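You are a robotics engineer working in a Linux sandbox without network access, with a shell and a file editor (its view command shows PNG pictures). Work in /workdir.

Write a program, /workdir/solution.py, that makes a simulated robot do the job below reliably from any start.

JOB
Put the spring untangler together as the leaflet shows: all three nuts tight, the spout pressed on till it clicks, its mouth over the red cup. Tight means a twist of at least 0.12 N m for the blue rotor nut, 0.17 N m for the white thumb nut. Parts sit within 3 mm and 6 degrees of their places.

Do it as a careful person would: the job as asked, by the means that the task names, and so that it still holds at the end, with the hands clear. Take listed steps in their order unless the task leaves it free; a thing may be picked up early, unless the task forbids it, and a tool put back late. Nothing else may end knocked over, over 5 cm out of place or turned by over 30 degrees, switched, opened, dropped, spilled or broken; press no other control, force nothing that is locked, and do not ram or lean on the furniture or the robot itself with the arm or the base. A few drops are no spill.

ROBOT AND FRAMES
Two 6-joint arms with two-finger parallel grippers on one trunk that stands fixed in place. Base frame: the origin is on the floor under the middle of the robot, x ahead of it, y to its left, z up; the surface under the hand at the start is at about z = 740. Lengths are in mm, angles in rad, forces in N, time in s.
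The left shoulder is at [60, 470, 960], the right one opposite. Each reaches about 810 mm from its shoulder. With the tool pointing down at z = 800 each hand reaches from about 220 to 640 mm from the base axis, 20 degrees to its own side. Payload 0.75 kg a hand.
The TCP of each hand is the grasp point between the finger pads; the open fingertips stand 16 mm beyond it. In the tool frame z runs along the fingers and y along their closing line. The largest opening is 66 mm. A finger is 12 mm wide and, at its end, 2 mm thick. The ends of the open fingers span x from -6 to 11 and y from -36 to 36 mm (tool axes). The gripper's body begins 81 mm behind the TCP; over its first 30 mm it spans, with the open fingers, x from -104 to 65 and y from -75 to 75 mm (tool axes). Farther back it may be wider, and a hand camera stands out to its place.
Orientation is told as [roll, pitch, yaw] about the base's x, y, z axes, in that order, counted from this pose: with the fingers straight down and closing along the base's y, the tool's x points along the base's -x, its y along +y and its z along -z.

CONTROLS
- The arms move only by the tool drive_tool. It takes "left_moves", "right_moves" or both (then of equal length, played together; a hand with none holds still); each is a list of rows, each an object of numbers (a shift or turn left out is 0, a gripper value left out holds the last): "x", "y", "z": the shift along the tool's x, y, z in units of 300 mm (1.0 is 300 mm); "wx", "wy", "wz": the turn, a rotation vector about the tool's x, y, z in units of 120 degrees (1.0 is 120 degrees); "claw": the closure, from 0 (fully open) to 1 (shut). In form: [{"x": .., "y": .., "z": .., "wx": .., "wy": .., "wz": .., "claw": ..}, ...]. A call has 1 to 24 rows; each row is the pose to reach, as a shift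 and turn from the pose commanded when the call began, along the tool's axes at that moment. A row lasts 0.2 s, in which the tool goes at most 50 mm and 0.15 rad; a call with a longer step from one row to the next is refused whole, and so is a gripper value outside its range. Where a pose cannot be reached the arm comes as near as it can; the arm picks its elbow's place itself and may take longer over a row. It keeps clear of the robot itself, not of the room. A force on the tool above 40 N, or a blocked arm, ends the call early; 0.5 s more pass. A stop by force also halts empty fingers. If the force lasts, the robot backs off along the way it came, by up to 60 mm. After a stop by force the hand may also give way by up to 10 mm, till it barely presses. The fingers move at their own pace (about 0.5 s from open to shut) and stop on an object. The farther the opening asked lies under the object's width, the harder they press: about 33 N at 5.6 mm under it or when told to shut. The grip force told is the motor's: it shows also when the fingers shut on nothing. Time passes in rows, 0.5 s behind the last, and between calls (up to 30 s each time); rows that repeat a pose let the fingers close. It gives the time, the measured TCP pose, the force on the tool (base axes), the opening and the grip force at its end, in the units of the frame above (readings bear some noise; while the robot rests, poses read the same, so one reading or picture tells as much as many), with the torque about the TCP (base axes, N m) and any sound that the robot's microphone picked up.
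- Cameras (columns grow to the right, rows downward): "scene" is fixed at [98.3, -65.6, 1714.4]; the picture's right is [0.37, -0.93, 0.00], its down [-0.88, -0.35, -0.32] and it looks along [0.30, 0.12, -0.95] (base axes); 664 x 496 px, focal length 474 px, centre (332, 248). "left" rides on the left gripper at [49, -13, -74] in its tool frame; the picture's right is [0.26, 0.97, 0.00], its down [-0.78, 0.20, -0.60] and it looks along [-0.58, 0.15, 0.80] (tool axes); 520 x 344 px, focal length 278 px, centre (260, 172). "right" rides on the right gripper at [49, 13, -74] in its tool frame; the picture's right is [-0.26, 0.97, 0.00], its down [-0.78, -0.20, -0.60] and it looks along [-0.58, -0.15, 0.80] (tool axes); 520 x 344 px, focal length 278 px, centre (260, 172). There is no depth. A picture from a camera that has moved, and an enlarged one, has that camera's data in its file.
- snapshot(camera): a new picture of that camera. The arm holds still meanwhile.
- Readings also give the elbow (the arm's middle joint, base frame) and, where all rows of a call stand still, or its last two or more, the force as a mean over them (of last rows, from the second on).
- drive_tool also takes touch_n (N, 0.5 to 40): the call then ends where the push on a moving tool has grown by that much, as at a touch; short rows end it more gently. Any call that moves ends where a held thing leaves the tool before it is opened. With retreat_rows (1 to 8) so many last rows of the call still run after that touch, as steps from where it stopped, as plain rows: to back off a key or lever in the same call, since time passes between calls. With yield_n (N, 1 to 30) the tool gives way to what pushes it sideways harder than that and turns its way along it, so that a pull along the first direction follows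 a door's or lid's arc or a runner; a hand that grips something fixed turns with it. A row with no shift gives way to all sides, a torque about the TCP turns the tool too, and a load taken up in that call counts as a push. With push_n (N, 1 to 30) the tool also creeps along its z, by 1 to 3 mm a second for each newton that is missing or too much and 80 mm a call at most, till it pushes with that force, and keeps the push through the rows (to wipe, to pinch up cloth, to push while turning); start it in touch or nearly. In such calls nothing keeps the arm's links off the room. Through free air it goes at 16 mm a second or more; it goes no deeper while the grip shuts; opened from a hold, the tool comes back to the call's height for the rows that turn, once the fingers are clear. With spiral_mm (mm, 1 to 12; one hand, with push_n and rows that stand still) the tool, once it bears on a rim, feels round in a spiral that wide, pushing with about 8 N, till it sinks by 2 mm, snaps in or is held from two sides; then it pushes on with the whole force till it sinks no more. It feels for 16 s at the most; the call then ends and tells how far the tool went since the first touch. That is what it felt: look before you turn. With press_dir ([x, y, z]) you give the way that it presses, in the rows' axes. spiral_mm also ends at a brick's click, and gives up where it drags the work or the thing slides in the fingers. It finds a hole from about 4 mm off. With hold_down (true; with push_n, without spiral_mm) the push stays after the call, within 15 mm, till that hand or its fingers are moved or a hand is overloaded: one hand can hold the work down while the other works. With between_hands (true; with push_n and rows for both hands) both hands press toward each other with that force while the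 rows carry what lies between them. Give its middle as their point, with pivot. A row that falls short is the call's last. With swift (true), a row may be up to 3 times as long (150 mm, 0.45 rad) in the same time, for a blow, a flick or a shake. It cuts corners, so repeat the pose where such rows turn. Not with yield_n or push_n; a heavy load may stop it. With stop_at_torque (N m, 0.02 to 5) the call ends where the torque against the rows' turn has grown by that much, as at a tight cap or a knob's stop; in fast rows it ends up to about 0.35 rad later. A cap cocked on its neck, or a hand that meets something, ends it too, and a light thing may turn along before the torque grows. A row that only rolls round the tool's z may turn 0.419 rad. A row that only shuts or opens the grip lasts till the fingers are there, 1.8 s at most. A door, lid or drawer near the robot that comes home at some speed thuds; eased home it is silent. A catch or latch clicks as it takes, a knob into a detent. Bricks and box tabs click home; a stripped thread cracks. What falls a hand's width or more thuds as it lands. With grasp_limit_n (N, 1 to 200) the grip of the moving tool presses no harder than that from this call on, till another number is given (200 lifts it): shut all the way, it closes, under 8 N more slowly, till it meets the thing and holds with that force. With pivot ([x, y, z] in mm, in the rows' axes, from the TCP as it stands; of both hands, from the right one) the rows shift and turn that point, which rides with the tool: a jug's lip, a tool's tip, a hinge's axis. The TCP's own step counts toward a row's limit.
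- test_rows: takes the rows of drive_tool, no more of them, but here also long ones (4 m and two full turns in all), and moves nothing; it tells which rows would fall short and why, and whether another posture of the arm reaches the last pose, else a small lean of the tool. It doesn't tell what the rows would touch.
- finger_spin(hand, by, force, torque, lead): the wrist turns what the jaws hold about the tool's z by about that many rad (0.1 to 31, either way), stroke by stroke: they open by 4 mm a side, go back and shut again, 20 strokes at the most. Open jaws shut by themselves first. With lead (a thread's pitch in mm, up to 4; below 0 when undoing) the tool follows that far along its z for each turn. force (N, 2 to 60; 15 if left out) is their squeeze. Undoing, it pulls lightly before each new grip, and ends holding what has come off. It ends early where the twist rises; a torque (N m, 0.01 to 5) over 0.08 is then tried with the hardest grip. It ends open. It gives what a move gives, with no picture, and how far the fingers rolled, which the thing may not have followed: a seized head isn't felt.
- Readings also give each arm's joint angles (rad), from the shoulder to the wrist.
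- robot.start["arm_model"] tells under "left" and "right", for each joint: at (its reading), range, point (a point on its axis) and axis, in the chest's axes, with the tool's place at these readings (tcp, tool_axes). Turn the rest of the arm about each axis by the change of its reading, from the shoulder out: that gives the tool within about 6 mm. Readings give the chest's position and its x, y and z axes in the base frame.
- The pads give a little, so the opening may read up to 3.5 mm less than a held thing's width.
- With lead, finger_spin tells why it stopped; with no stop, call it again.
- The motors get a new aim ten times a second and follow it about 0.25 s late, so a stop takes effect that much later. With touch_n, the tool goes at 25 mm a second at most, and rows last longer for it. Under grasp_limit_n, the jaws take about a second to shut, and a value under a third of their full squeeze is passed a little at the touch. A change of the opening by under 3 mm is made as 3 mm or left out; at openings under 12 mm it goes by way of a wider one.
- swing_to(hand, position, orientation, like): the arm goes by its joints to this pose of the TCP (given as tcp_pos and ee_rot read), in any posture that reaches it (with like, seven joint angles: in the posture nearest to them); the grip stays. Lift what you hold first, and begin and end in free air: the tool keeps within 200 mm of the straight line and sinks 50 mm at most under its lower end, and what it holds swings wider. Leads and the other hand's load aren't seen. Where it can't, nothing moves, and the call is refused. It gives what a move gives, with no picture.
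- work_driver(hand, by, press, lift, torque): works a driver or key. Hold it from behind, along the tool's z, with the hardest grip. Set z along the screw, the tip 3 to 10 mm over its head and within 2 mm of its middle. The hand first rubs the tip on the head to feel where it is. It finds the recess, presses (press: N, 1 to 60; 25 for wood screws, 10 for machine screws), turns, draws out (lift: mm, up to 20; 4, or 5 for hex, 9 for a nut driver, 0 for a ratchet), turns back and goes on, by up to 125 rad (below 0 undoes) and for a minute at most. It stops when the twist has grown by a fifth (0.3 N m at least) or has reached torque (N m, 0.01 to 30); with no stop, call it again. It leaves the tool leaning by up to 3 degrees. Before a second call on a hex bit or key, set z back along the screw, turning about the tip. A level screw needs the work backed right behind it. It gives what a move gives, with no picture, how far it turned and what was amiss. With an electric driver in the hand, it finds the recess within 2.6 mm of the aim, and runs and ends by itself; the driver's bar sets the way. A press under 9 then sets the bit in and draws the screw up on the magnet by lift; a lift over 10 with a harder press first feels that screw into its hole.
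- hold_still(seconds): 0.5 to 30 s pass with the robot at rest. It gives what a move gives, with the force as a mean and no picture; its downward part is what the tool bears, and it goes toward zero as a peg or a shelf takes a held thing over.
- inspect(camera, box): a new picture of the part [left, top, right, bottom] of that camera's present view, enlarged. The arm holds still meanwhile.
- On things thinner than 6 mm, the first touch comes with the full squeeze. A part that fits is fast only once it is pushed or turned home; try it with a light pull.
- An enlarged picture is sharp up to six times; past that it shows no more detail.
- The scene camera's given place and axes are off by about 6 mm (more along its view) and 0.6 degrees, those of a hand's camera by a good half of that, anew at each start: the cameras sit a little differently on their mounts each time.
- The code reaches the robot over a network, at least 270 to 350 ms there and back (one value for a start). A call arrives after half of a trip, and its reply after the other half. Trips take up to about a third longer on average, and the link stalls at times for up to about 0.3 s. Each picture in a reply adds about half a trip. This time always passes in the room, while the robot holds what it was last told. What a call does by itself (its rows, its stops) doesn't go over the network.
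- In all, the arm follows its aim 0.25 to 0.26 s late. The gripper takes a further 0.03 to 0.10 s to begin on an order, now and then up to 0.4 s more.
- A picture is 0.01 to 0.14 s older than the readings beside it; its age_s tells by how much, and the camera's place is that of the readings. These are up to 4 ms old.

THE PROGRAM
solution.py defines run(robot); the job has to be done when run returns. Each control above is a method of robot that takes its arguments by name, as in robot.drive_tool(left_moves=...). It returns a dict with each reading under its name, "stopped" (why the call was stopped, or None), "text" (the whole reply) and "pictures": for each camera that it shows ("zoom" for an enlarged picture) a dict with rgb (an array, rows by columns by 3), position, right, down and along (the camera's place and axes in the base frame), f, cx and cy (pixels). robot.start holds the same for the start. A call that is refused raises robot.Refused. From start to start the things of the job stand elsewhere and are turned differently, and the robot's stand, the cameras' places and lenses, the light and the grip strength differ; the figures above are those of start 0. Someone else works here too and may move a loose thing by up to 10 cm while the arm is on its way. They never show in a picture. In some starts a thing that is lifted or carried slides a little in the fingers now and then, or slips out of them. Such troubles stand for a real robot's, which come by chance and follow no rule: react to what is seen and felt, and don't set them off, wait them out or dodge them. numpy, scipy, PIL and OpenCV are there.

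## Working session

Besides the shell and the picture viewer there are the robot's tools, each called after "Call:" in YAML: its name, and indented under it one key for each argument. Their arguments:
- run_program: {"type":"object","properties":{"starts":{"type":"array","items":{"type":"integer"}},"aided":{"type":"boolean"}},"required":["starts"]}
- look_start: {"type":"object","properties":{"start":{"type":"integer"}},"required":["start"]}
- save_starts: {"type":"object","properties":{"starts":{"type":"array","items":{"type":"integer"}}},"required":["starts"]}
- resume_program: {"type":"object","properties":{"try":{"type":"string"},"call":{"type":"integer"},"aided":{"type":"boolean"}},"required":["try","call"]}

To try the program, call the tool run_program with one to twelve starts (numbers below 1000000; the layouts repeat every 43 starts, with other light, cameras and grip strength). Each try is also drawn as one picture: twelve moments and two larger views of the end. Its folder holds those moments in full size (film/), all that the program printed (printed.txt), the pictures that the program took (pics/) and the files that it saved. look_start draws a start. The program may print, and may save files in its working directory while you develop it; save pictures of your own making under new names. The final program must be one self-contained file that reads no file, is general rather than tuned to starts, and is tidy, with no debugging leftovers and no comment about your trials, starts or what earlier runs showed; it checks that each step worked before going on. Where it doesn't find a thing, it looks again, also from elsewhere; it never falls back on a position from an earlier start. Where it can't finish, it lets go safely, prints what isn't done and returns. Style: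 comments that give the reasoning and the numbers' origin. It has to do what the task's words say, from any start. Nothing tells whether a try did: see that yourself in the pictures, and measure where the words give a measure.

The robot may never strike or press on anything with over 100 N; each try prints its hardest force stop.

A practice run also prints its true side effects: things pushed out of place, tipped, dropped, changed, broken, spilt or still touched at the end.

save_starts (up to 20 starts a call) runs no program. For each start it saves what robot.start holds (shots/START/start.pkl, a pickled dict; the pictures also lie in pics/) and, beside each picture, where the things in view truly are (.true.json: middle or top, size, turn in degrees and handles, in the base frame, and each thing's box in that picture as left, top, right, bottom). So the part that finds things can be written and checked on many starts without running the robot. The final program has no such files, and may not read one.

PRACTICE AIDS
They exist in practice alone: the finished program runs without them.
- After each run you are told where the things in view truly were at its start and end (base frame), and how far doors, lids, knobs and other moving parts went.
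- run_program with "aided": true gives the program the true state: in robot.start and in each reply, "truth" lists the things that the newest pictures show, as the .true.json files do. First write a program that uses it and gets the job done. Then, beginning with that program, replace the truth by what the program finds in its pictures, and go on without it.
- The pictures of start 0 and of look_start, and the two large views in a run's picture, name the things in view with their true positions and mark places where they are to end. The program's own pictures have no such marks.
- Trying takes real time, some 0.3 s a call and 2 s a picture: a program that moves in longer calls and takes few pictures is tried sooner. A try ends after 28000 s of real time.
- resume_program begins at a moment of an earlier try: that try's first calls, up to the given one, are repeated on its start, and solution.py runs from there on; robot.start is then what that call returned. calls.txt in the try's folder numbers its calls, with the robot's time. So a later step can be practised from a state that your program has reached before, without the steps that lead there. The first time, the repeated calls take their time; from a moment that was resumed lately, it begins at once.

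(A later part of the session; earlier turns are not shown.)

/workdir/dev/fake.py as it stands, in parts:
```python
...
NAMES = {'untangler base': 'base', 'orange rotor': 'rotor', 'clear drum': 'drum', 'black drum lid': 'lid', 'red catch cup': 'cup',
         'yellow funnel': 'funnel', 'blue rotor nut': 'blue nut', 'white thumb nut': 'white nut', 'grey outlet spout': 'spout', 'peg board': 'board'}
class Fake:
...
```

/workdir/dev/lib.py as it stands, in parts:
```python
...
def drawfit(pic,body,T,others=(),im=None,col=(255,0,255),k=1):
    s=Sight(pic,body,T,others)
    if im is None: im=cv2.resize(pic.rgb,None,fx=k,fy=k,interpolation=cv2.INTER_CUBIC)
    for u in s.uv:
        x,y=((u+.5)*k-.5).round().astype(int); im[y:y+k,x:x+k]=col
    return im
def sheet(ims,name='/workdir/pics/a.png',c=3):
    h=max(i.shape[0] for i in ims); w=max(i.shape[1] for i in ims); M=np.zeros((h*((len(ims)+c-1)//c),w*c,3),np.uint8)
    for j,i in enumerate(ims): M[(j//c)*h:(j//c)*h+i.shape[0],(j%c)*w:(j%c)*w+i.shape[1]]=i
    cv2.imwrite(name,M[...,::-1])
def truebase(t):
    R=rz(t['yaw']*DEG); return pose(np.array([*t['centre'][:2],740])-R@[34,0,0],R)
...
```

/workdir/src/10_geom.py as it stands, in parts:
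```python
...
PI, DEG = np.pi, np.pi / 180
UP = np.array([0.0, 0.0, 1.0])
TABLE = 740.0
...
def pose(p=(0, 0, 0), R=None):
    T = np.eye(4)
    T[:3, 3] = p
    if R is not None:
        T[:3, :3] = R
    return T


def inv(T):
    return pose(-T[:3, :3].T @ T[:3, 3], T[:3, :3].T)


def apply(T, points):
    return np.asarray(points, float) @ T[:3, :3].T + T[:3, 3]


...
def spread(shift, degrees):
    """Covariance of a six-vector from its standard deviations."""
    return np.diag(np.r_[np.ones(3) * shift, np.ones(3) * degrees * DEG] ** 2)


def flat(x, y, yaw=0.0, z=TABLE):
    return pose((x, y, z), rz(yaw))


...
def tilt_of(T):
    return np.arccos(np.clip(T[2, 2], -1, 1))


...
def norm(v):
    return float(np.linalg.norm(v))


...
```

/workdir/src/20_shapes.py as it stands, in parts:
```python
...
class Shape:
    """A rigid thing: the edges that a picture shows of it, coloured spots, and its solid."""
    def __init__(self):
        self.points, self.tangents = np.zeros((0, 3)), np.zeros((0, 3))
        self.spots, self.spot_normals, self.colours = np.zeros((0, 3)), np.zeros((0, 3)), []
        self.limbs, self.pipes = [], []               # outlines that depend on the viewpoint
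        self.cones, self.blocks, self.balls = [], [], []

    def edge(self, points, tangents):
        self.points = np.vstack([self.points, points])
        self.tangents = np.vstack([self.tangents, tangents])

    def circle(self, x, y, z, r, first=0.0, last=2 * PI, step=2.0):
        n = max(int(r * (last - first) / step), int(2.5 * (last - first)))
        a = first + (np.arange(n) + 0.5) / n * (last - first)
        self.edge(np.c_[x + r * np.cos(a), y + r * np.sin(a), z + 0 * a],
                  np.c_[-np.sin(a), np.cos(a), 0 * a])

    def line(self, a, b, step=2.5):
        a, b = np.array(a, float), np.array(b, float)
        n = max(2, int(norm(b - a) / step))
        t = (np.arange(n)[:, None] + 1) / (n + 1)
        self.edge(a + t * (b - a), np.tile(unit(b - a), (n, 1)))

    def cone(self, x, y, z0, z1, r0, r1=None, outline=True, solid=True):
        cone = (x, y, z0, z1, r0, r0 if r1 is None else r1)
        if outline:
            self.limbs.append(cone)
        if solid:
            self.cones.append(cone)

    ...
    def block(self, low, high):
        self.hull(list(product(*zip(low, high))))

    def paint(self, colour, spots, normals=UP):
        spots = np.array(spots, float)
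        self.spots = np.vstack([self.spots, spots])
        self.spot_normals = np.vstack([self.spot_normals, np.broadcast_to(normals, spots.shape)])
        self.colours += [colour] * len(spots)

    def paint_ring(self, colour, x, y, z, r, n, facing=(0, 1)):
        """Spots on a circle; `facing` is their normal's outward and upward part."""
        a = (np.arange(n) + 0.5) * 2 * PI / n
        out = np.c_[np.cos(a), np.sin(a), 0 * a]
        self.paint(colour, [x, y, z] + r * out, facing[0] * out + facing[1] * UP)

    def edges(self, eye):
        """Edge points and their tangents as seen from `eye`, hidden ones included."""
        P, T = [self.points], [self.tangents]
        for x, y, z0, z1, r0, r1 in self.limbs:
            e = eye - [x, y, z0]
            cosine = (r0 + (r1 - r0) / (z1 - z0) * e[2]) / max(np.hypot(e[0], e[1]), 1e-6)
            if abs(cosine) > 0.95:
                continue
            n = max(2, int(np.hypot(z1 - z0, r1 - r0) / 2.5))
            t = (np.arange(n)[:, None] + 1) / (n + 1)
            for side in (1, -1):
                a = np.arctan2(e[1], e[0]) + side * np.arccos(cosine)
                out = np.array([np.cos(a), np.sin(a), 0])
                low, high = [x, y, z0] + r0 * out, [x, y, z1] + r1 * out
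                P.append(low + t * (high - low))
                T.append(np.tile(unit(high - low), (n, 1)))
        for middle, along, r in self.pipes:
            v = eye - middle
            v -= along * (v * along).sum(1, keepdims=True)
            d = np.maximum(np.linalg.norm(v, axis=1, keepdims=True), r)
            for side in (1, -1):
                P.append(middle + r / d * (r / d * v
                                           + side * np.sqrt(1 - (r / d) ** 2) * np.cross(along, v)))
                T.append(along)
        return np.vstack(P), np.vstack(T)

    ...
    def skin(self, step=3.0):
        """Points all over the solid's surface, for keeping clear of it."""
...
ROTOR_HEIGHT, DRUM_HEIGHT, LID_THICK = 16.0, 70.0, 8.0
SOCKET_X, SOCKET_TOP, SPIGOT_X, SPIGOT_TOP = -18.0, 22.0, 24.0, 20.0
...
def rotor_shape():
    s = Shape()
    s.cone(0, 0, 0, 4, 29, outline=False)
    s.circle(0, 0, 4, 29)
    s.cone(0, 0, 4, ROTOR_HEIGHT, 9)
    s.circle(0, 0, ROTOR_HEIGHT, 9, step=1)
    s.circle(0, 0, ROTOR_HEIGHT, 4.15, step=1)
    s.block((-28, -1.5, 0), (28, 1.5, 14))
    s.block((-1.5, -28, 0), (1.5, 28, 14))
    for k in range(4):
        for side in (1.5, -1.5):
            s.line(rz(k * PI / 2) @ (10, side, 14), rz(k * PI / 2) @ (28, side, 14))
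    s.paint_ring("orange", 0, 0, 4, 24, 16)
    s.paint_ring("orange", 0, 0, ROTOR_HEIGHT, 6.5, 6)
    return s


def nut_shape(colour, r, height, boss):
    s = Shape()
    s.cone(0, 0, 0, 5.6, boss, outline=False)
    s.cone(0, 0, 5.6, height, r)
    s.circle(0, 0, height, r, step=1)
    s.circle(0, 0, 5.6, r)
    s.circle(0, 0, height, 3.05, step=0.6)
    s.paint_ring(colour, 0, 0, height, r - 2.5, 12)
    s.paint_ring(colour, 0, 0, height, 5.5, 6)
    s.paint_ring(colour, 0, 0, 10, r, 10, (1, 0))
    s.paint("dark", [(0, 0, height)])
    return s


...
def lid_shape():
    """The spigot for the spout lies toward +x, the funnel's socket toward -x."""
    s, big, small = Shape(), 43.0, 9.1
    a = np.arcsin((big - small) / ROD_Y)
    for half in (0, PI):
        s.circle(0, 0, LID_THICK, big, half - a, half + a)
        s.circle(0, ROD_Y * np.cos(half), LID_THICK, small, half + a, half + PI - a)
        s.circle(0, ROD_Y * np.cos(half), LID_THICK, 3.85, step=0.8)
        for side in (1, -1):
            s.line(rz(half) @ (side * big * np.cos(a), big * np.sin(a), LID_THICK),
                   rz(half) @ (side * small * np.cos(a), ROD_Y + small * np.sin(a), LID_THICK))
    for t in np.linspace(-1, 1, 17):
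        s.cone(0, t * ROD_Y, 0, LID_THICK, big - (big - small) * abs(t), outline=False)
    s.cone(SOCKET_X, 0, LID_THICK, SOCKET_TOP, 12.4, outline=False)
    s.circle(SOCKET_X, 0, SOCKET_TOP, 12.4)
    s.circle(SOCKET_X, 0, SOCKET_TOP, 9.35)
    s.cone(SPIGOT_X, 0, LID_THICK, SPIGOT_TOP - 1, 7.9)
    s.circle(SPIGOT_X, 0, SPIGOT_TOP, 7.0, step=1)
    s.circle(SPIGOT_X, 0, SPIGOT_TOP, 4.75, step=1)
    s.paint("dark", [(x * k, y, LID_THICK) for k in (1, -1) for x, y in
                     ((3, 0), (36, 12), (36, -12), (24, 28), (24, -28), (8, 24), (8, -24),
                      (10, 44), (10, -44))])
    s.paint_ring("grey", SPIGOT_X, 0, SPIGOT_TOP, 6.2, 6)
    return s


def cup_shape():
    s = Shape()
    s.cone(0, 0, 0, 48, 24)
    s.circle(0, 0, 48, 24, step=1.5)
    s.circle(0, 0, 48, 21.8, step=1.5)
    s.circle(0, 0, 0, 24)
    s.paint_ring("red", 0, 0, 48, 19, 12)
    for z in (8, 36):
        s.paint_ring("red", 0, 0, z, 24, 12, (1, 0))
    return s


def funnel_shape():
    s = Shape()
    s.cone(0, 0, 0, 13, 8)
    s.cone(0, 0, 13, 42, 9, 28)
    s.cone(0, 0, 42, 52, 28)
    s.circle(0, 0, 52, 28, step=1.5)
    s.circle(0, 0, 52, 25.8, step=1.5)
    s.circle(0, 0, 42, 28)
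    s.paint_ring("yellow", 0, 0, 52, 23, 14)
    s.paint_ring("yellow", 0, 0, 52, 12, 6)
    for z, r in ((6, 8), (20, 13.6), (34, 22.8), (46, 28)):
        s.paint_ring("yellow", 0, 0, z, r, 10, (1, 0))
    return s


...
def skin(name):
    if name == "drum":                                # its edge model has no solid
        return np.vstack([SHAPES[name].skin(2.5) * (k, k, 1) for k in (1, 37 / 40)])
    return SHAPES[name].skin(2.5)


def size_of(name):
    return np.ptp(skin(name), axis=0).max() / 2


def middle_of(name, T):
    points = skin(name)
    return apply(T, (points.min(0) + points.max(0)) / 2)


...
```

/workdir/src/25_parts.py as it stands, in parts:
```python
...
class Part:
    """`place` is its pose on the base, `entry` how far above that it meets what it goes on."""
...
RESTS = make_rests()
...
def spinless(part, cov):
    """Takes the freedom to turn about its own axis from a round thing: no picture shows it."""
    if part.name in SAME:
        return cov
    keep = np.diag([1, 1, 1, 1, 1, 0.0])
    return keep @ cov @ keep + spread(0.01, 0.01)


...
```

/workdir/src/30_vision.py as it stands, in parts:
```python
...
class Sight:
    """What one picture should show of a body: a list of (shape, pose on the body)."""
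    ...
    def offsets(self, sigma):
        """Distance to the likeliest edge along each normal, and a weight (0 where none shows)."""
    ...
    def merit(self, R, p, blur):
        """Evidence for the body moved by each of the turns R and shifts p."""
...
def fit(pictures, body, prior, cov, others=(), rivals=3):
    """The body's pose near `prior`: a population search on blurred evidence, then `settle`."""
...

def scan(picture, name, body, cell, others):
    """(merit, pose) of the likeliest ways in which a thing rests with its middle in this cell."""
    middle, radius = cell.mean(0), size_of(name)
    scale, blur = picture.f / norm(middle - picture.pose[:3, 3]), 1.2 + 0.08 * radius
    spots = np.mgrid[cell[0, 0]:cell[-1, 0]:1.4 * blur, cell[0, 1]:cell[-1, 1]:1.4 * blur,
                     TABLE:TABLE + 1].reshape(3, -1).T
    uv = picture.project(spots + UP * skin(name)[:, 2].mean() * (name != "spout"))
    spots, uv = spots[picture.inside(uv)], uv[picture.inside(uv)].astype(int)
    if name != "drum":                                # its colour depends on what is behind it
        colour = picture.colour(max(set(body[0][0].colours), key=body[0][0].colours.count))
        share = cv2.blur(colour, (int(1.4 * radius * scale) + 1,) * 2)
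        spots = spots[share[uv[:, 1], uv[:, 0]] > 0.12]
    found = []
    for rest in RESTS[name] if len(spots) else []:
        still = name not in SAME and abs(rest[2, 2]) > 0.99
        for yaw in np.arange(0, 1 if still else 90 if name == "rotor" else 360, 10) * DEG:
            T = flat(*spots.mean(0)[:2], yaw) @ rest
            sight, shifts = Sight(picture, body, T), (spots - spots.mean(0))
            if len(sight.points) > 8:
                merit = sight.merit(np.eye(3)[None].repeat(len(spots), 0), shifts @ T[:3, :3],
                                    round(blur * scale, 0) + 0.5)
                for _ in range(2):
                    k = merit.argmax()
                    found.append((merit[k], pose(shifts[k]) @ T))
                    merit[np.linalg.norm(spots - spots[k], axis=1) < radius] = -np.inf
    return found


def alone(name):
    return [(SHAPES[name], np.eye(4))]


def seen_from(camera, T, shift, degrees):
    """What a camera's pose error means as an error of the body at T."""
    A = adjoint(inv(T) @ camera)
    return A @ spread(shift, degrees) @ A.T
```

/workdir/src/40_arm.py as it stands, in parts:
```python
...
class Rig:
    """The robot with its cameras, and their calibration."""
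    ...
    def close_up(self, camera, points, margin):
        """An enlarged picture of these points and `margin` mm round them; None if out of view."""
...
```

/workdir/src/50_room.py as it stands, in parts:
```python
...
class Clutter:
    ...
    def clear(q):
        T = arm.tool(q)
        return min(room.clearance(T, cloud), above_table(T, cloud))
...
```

```bash
cd /workdir && python3 - <<'E'
p='src/20_shapes.py'; s=open(p).read()
s=s.replace('''        self.cones, self.blocks, self.balls = [], [], []
''','''        self.cones, self.blocks, self.balls = [], [], []
        self.underside = None                         # a Shape of edges that show from below only
''')
s=s.replace('''        P, T = [self.points], [self.tangents]
''','''        shapes = [self, self.underside] if self.underside and eye[2] < 0 else [self]
        P, T = [s.points for s in shapes], [s.tangents for s in shapes]
''')
s=s.replace('''    def edges(self, eye):''','''    def bottom(self, colour, *radii):
        """A flat underside with circles of these radii on it."""
        self.underside = Shape()
        for r in radii:
            self.underside.circle(0, 0, 0, r, step=min(0.2 * r, 2))
        self.paint_ring(colour, 0, 0, 0, 0.8 * max(radii), 10, (0, -1))

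    def edges(self, eye):''')
s=s.replace('''    s.paint_ring("orange", 0, 0, ROTOR_HEIGHT, 6.5, 6)
''','''    s.paint_ring("orange", 0, 0, ROTOR_HEIGHT, 6.5, 6)
    s.bottom("orange", 29, 4.15)
''')
s=s.replace('''    s.paint("dark", [(0, 0, height)])
''','''    s.paint("dark", [(0, 0, height), (0, 0, 0)], [UP, -UP])
    s.bottom(colour, boss, 3.05)
''')
s=s.replace('''    s.paint_ring("grey", SPIGOT_X, 0, SPIGOT_TOP, 6.2, 6)
''','''    s.paint_ring("grey", SPIGOT_X, 0, SPIGOT_TOP, 6.2, 6)
    s.bottom("dark", 9.35 * 4)
''') if 0 else s
s=s.replace('''        s.paint_ring("red", 0, 0, z, 24, 12, (1, 0))
''','''        s.paint_ring("red", 0, 0, z, 24, 12, (1, 0))
    s.paint_ring("red", 0, 0, 0, 16, 10, (0, -1))
''')
s=s.replace('''        s.paint_ring("yellow", 0, 0, z, r, 10, (1, 0))
''','''        s.paint_ring("yellow", 0, 0, z, r, 10, (1, -0.6 * (13 < z < 42)))
    s.bottom("yellow", 7.7, 5.5)
''')
s=s.replace('''    s.paint_ring("grey", SPIGOT_X, 0, SPIGOT_TOP, 6.2, 6)
''','''    s.paint_ring("grey", SPIGOT_X, 0, SPIGOT_TOP, 6.2, 6)
    s.paint_ring("dark", 0, 0, 0, 34, 10, (0, -1))
''')
s=s.replace('''    big, small = 43.0, 9.1''','XX') if 0 else s
s=s.replace('''    for t in np.linspace(-1, 1, 17):
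''','''    s.underside = Shape()
    s.underside.edge(s.points * (1, 1, 0), s.tangents)
    s.underside.circle(SOCKET_X, 0, 0, 9.35)
    s.underside.circle(SPIGOT_X, 0, 0, 4.75, step=1)
    for t in np.linspace(-1, 1, 17):
''')
open(p,'w').write(s)
p='src/30_vision.py'; s=open(p).read()
s=s.replace('''        share = cv2.blur(colour, (int(1.4 * radius * scale) + 1,) * 2)
        spots = spots[share[uv[:, 1], uv[:, 0]] > 0.12]
''','''        near, far = (cv2.blur(colour, (int(k * radius * scale) + 1,) * 2)[uv[:, 1], uv[:, 0]]
                     for k in (1.4, 5))
        spots = spots[(near > 0.12) & ((far < 0.55) | (radius > 30))]     # else it is the leaflet
''')
s=s.replace("def scan(picture, name, body, cell, others):","def scan(picture, name, body, cell):")
s=s.replace("    for rest in RESTS[name] if len(spots) else []:\n","    for number, rest in enumerate(RESTS[name] if len(spots) else []):\n")
s=s.replace("found.append((merit[k], pose(shifts[k]) @ T))","found.append((merit[k], number, pose(shifts[k]) @ T))")
s=s.replace('"""(merit, pose) of the likeliest','"""(merit, rest, pose) of the likeliest')
open(p,'w').write(s)
E
cat > dev/t4.py <<'E'
exec(open('/workdir/dev/fake.py').read())
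CELLS=[np.array([(x+a*160,y+b*190,TABLE) for a,b in product((0,1),repeat=2)]) for x in range(190,660,160) for y in range(-370,380,190)]
def go(k):
    r=Fake(k); rig=Rig(r); t0=time.time(); out={}
    tiles=[(c,rig.close_up('scene',np.vstack([c,c+(0,0,50)]),30)) for c in CELLS]; tiles=[t for t in tiles if t[1]]
    names=['base','board','spout','lid','cup','funnel','rotor','blue nut','white nut','drum']
    for c,p in tiles:
        for n in names: out.setdefault(n,[]).extend(scan(p,n,alone(n),c))
        p.cache.clear()
    txt='%d '%k; ims=[]
    for n in names:
        f=sorted(out[n],key=lambda x:-x[0]); lead=[]; part=Part(n)
        for m,j,T in f:
            same=[U for _,i,U in lead if i==j]
            if len(same)<(4 if j==0 else 2) and m>0.55*f[0][0] and all(norm(middle_of(n,T)-middle_of(n,U))>size_of(n) for U in same): lead.append((m,j,T))
        cs=[np.array(t['centre']) for t in r.truth if NAMES[t['name']]==n]; res=[]
        for m,j,T in lead:
            p=rig.close_up('scene',apply(T,skin(n)[::20]),10); s=2+0.06*size_of(n); mid=pose(middle_of(n,T)); 
            cov=seen_from(mid,T,(s,s,1),(14,14,6) if n=='spout' else (1,1,6))+seen_from(p.pose,T,(.1,.1,4),.01)
            g=fit([p],alone(n),T,spinless(part,cov))
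            if n=='spout': g=fit([p],alone(n),g.T,cov*.4)
            res.append((g.merit,g,j,p))
        res.sort(key=lambda x:-x[0])
        txt+=' | %s: '%n+' '.join('%.0f/%.0f%s%s'%(100*g.edges,100*g.paint,'' if j==0 else 'r%d'%j,'*' if cs and min(norm((middle_of(n,g.T)-c)[:2]) for c in cs)<28 else '') for m,g,j,p in res[:4 if n=='white nut' else 2])
        if n=='spout':
            t=[t for t in r.truth if NAMES[t['name']]==n][0]; g=res[0][1]; txt+=' tilt %.0f/%.0f ht %.0f/%.0f'%(tilt_of(g.T)/DEG,t['tilt'],np.ptp(apply(g.T,skin(n))[:,2]),np.ptp(t['foot_top_z'])); im=drawfit(res[0][3],alone(n),g.T)
    return txt,cv2.resize(im,(332,248),interpolation=cv2.INTER_AREA)
from multiprocessing import Pool
cv2.setNumThreads(1); ims=[]
for t,im in Pool(2).imap(go,[int(a) for a in sys.argv[1:]]): print(t); ims.append(im)
sheet(ims,c=4)
E
export OMP_NUM_THREADS=1 OPENBLAS_NUM_THREADS=1; time python3 dev/t4.py 0 2 3 6 7 8 11 14 15 17
```

```text
0  | base: 82/90* | board: 30/78 | spout: 87/100* 53/100r1* tilt 92/92 ht 22/27 | lid: 76/100* 66/100r1* | cup: 92/99* 87/98r2* | funnel: 94/96* 51/99r2* | rotor: 88/90* 51/96r1* | blue nut: 90/96* 53/93r2* | white nut: 79/95* 75/97* 72/100r1 70/100r1 | drum: 77/83* 42/0
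2  | base: 80/89* | board: 14/74* 20/28 | spout: 67/100* 49/99r1* tilt 97/97 ht 34/46 | lid: 78/100* 62/100r1* | cup: 93/82* 93/80r2* | funnel: 92/97* 44/100r2* | rotor: 91/63* 48/92r1* | blue nut: 87/95* 54/93r2* | white nut: 85/100r1 88/92* 71/98* 66/100r1 | drum: 75/56* 56/0r1
3  | base: 79/91* | board: 27/80* | spout: 76/100* 42/93r1* tilt 88/90 ht 40/47 | lid: 78/99* 74/100r1* | cup: 93/92* 91/87r2* | funnel: 96/90* 52/100r2* | rotor: 46/80r1* 44/59* | blue nut: 83/96* 51/93r2* | white nut: 75/99* 73/100* 70/84r1 72/64r1 | drum: 72/65* 25/71r1*
6  | base: 81/97* | board: 26/80 | spout: 81/100* 41/98 tilt 89/92 ht 23/27 | lid: 78/100* 66/100r1* | cup: 94/81* 93/81r2* | funnel: 97/97* 51/99r2* | rotor: 87/98* 46/100r1* | blue nut: 86/95* 61/91r2* | white nut: 82/96* 79/93* 71/100r1 54/92r2* | drum: 84/66*
7  | base: 73/98* | board: 27/75* | spout: 55/100* 37/97r1 tilt 105/107 ht 34/50 | lid: 80/100* 74/100r1* | cup: 86/93* 85/91r2* | funnel: 92/91* 49/99r2* | rotor: 86/99* 65/98r1* | blue nut: 84/95* 46/92r2* | white nut: 84/95* 69/95* 65/100r1 54/91r2* | drum: 84/5* 36/4
8  | base: 83/96* | board: 30/75 | spout: 62/100* 39/94r1* tilt 85/92 ht 31/27 | lid: 72/95* 61/97r1* | cup: 88/80* 77/78r2* | funnel: 78/96* 52/84r1 | rotor: 89/100* 72/100r1* | blue nut: 83/95* 43/93r2* | white nut: 90/98* 85/98* 77/100r1 52/95r2* | drum: 70/59* 41/0
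11  | base: 80/96* | board: 21/83* | spout: 57/100* 47/93r1* tilt 75/76 ht 38/42 | lid: 81/90* 77/84r1* | cup: 92/75r2* 94/67* | funnel: 75/81r1* 74/52r1* | rotor: 53/62r1* 48/55* | blue nut: 85/95* 50/93r2* | white nut: 87/99* 89/91* 69/100r1 55/99r2* | drum: 77/34* 55/0r1
14  | base: 81/92* | board: 20/79* | spout: 60/94* 45/97r1* tilt 106/107 ht 28/36 | lid: 75/100* 64/100r1* | cup: 92/90r2* 91/90* | funnel: 92/97* 45/99r2* | rotor: 93/100* 58/100r1* | blue nut: 89/96* 54/93r2* | white nut: 82/100r1 82/96* 79/100r1 79/100* | drum: 73/60* 45/43r1
15  | base: 51/74* 24/88 | board: 23/97 | spout: 62/100* 41/100r1 tilt 91/92 ht 23/27 | lid: 76/100* 59/100r1 | cup: 81/95* 76/97r2* | funnel: 88/96* 35/89r1* | rotor: 92/100* 61/100r1 | blue nut: 87/96* 86/96* | white nut: 87/95* 86/98* 71/100r1 81/70r1 | drum: 35/0r1 24/10r1
17  | base: 75/100* | board: 25/81* | spout: 69/99* 36/100r1* tilt 74/72 ht 27/37 | lid: 77/87* 71/92r1* | cup: 87/97* 65/98r2* | funnel: 88/99* 40/100r2* | rotor: 87/100* 62/100r1* | blue nut: 74/95* 46/93r1* | white nut: 78/100r1 71/100r1 67/100* 66/95* | drum: 67/70* 24/0r1
real	1m34.984s
user	3m5.231s
sys	0m1.897s
```

```bash
cd /workdir && cat > dev/t5.py <<'E'
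exec(open('/workdir/dev/fake.py').read())
ims=[]
for k in (3,14,6):
    r=Fake(k); rig=Rig(r); t=[t for t in r.truth if NAMES[t['name']]=='board'][0]; print(t)
    T=flat(*t['centre'][:2],t['yaw']*DEG); p=rig.close_up('scene',apply(T,skin('board')[::20]),25)
    b=[t for t in r.truth if NAMES[t['name']]=='base'][0]; B=truebase(b); z=rig.close_up('scene',apply(B,skin('base')[::20]),25)
    f=fit([z],alone('base'),B,seen_from(z.told,B,6,.6)+spread(1,1)); p.pose=B@inv(f.T)@p.pose
    ims.append(drawfit(p,alone('board'),T))
sheet(ims,c=3)
E
python3 dev/t5.py
```

```text
{'name': 'peg board', 'centre': [535.0, -201.0, 759.0], 'size': [98.0, 124.0, 38.0], 'yaw': -90.0, 'tilt': 0, 'foot_top_z': [740.0, 778.0]}
{'name': 'peg board', 'centre': [487.0, -146.0, 759.0], 'size': [98.0, 124.0, 38.0], 'yaw': -107.0, 'tilt': 0, 'foot_top_z': [740.0, 778.0]}
{'name': 'peg board', 'centre': [535.0, -101.0, 759.0], 'size': [98.0, 124.0, 38.0], 'yaw': -90.0, 'tilt': 0, 'foot_top_z': [740.0, 778.0]}
```

View /workdir/pics/a.png

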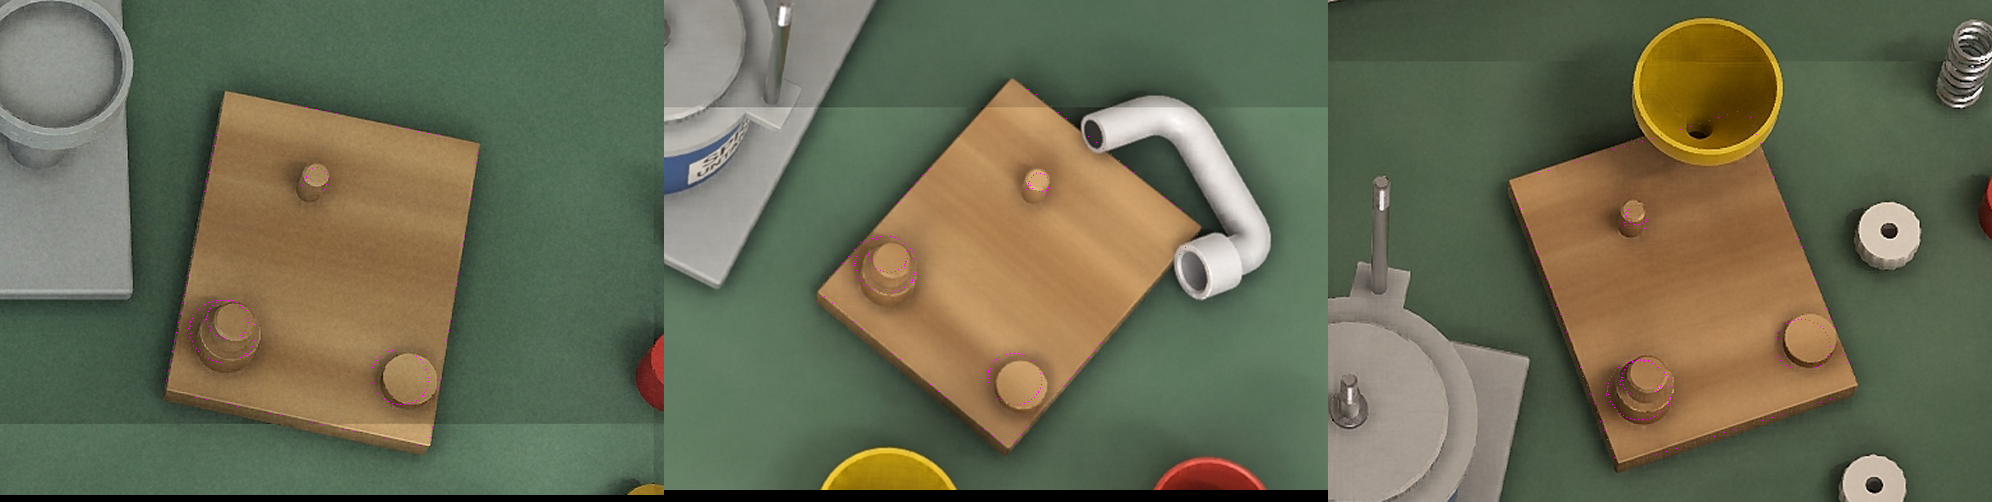

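```bash
cd /workdir && cat > dev/t5.py <<'E'
exec(open('/workdir/dev/fake.py').read())
def shape(v):
    s, corners = Shape(), np.array([(-1,-1),(1,-1),(1,1),(-1,1)])*v[:2]
    for a, b in zip(corners, np.roll(corners, 1, 0)): s.line((*a, 12), (*b, 12), step=2.5)
    s.block((-v[0],-v[1],0),(v[0],v[1],12))
    for x,y,low,top,r in ((v[2],v[3],12,v[4],v[5]),(v[6],v[7],12,v[8],v[9]),(v[6],v[7],v[8],38,v[10]),(v[11],v[12],12,v[13],v[14])):
        s.cone(x,y,low,top,r,outline=False); s.circle(x,y,top,r,step=2.5)
    s.paint("wood", [(x, y, 12) for x in range(-40, 41, 20) for y in range(-52, 53, 26)])
    return s
v=np.array([49,62,-10,28,25.5,4,-33.5,-40,26,11,7.5,33.5,-40,18,10.5]); views=[]
for k in (3,14,6,0,2,7,8,11,17):
    r=Fake(k); rig=Rig(r); t=[t for t in r.truth if NAMES[t['name']]=='board'][0]
    T=flat(*t['centre'][:2],t['yaw']*DEG); p=rig.close_up('scene',apply(T,skin('board')[::20]),25)
    b=[t for t in r.truth if NAMES[t['name']]=='base'][0]; B=truebase(b); z=rig.close_up('scene',apply(B,skin('base')[::20]),25)
    f=fit([z],alone('base'),B,seen_from(z.told,B,6,.6)+spread(1,1)); p.pose=B@inv(f.T)@p.pose
    T=fit([p],[(shape(v),np.eye(4))],T,spread([2,2,.3],[.1,.1,1])).T; views.append([p,T])
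def score(v,sig):
    s=[(shape(v),np.eye(4))]; o=[]
    for p,T in views:
        d,w=Sight(p,s,T).offsets(sig); o.append(np.mean(np.exp(-.5*(d/sig)**2)*np.minimum(2*w,1)))
    return np.mean(o)
for sig,st in ((4,1),(3,.7),(2,.4),(1.2,.25)):
    for j in range(len(v)):
        c=[v+np.eye(len(v))[j]*st*k for k in (-2,-1,0,1,2)]; v=max(c,key=lambda u:score(u,sig))
    fs=[fit([p],[(shape(v),np.eye(4))],T,spread([1,1,.3],[.1,.1,1])) for p,T in views]
    for w,f in zip(views,fs): w[1]=f.T
    print(v,[round(f.edges,2) for f in fs])
E
python3 dev/t5.py
```

```text
[ 49.   62.  -11.   29.   25.5   5.  -31.5 -40.   26.   11.    7.5  35.5 -40.   20.   10.5] [0.83, 0.78, 0.8, 0.85, 0.76, 0.81, 0.81, 0.87, 0.82]
[ 49.   62.  -11.   28.3  26.2   4.3 -31.5 -40.   26.   11.    7.5  36.2 -41.4  20.7  10.5] [0.84, 0.8, 0.83, 0.88, 0.8, 0.83, 0.82, 0.89, 0.82]
[ 49.   62.  -11.   28.3  26.2   4.7 -31.1 -40.   25.6  11.    6.7  36.2 -41.4  20.3  10.5] [0.87, 0.84, 0.84, 0.92, 0.84, 0.85, 0.84, 0.9, 0.84]
[ 49.    62.   -10.75  28.3   26.2    4.7  -31.1  -40.    25.6   11.     6.45  36.2  -41.4   20.55  10.25] [0.88, 0.82, 0.85, 0.92, 0.82, 0.86, 0.86, 0.92, 0.85]
```

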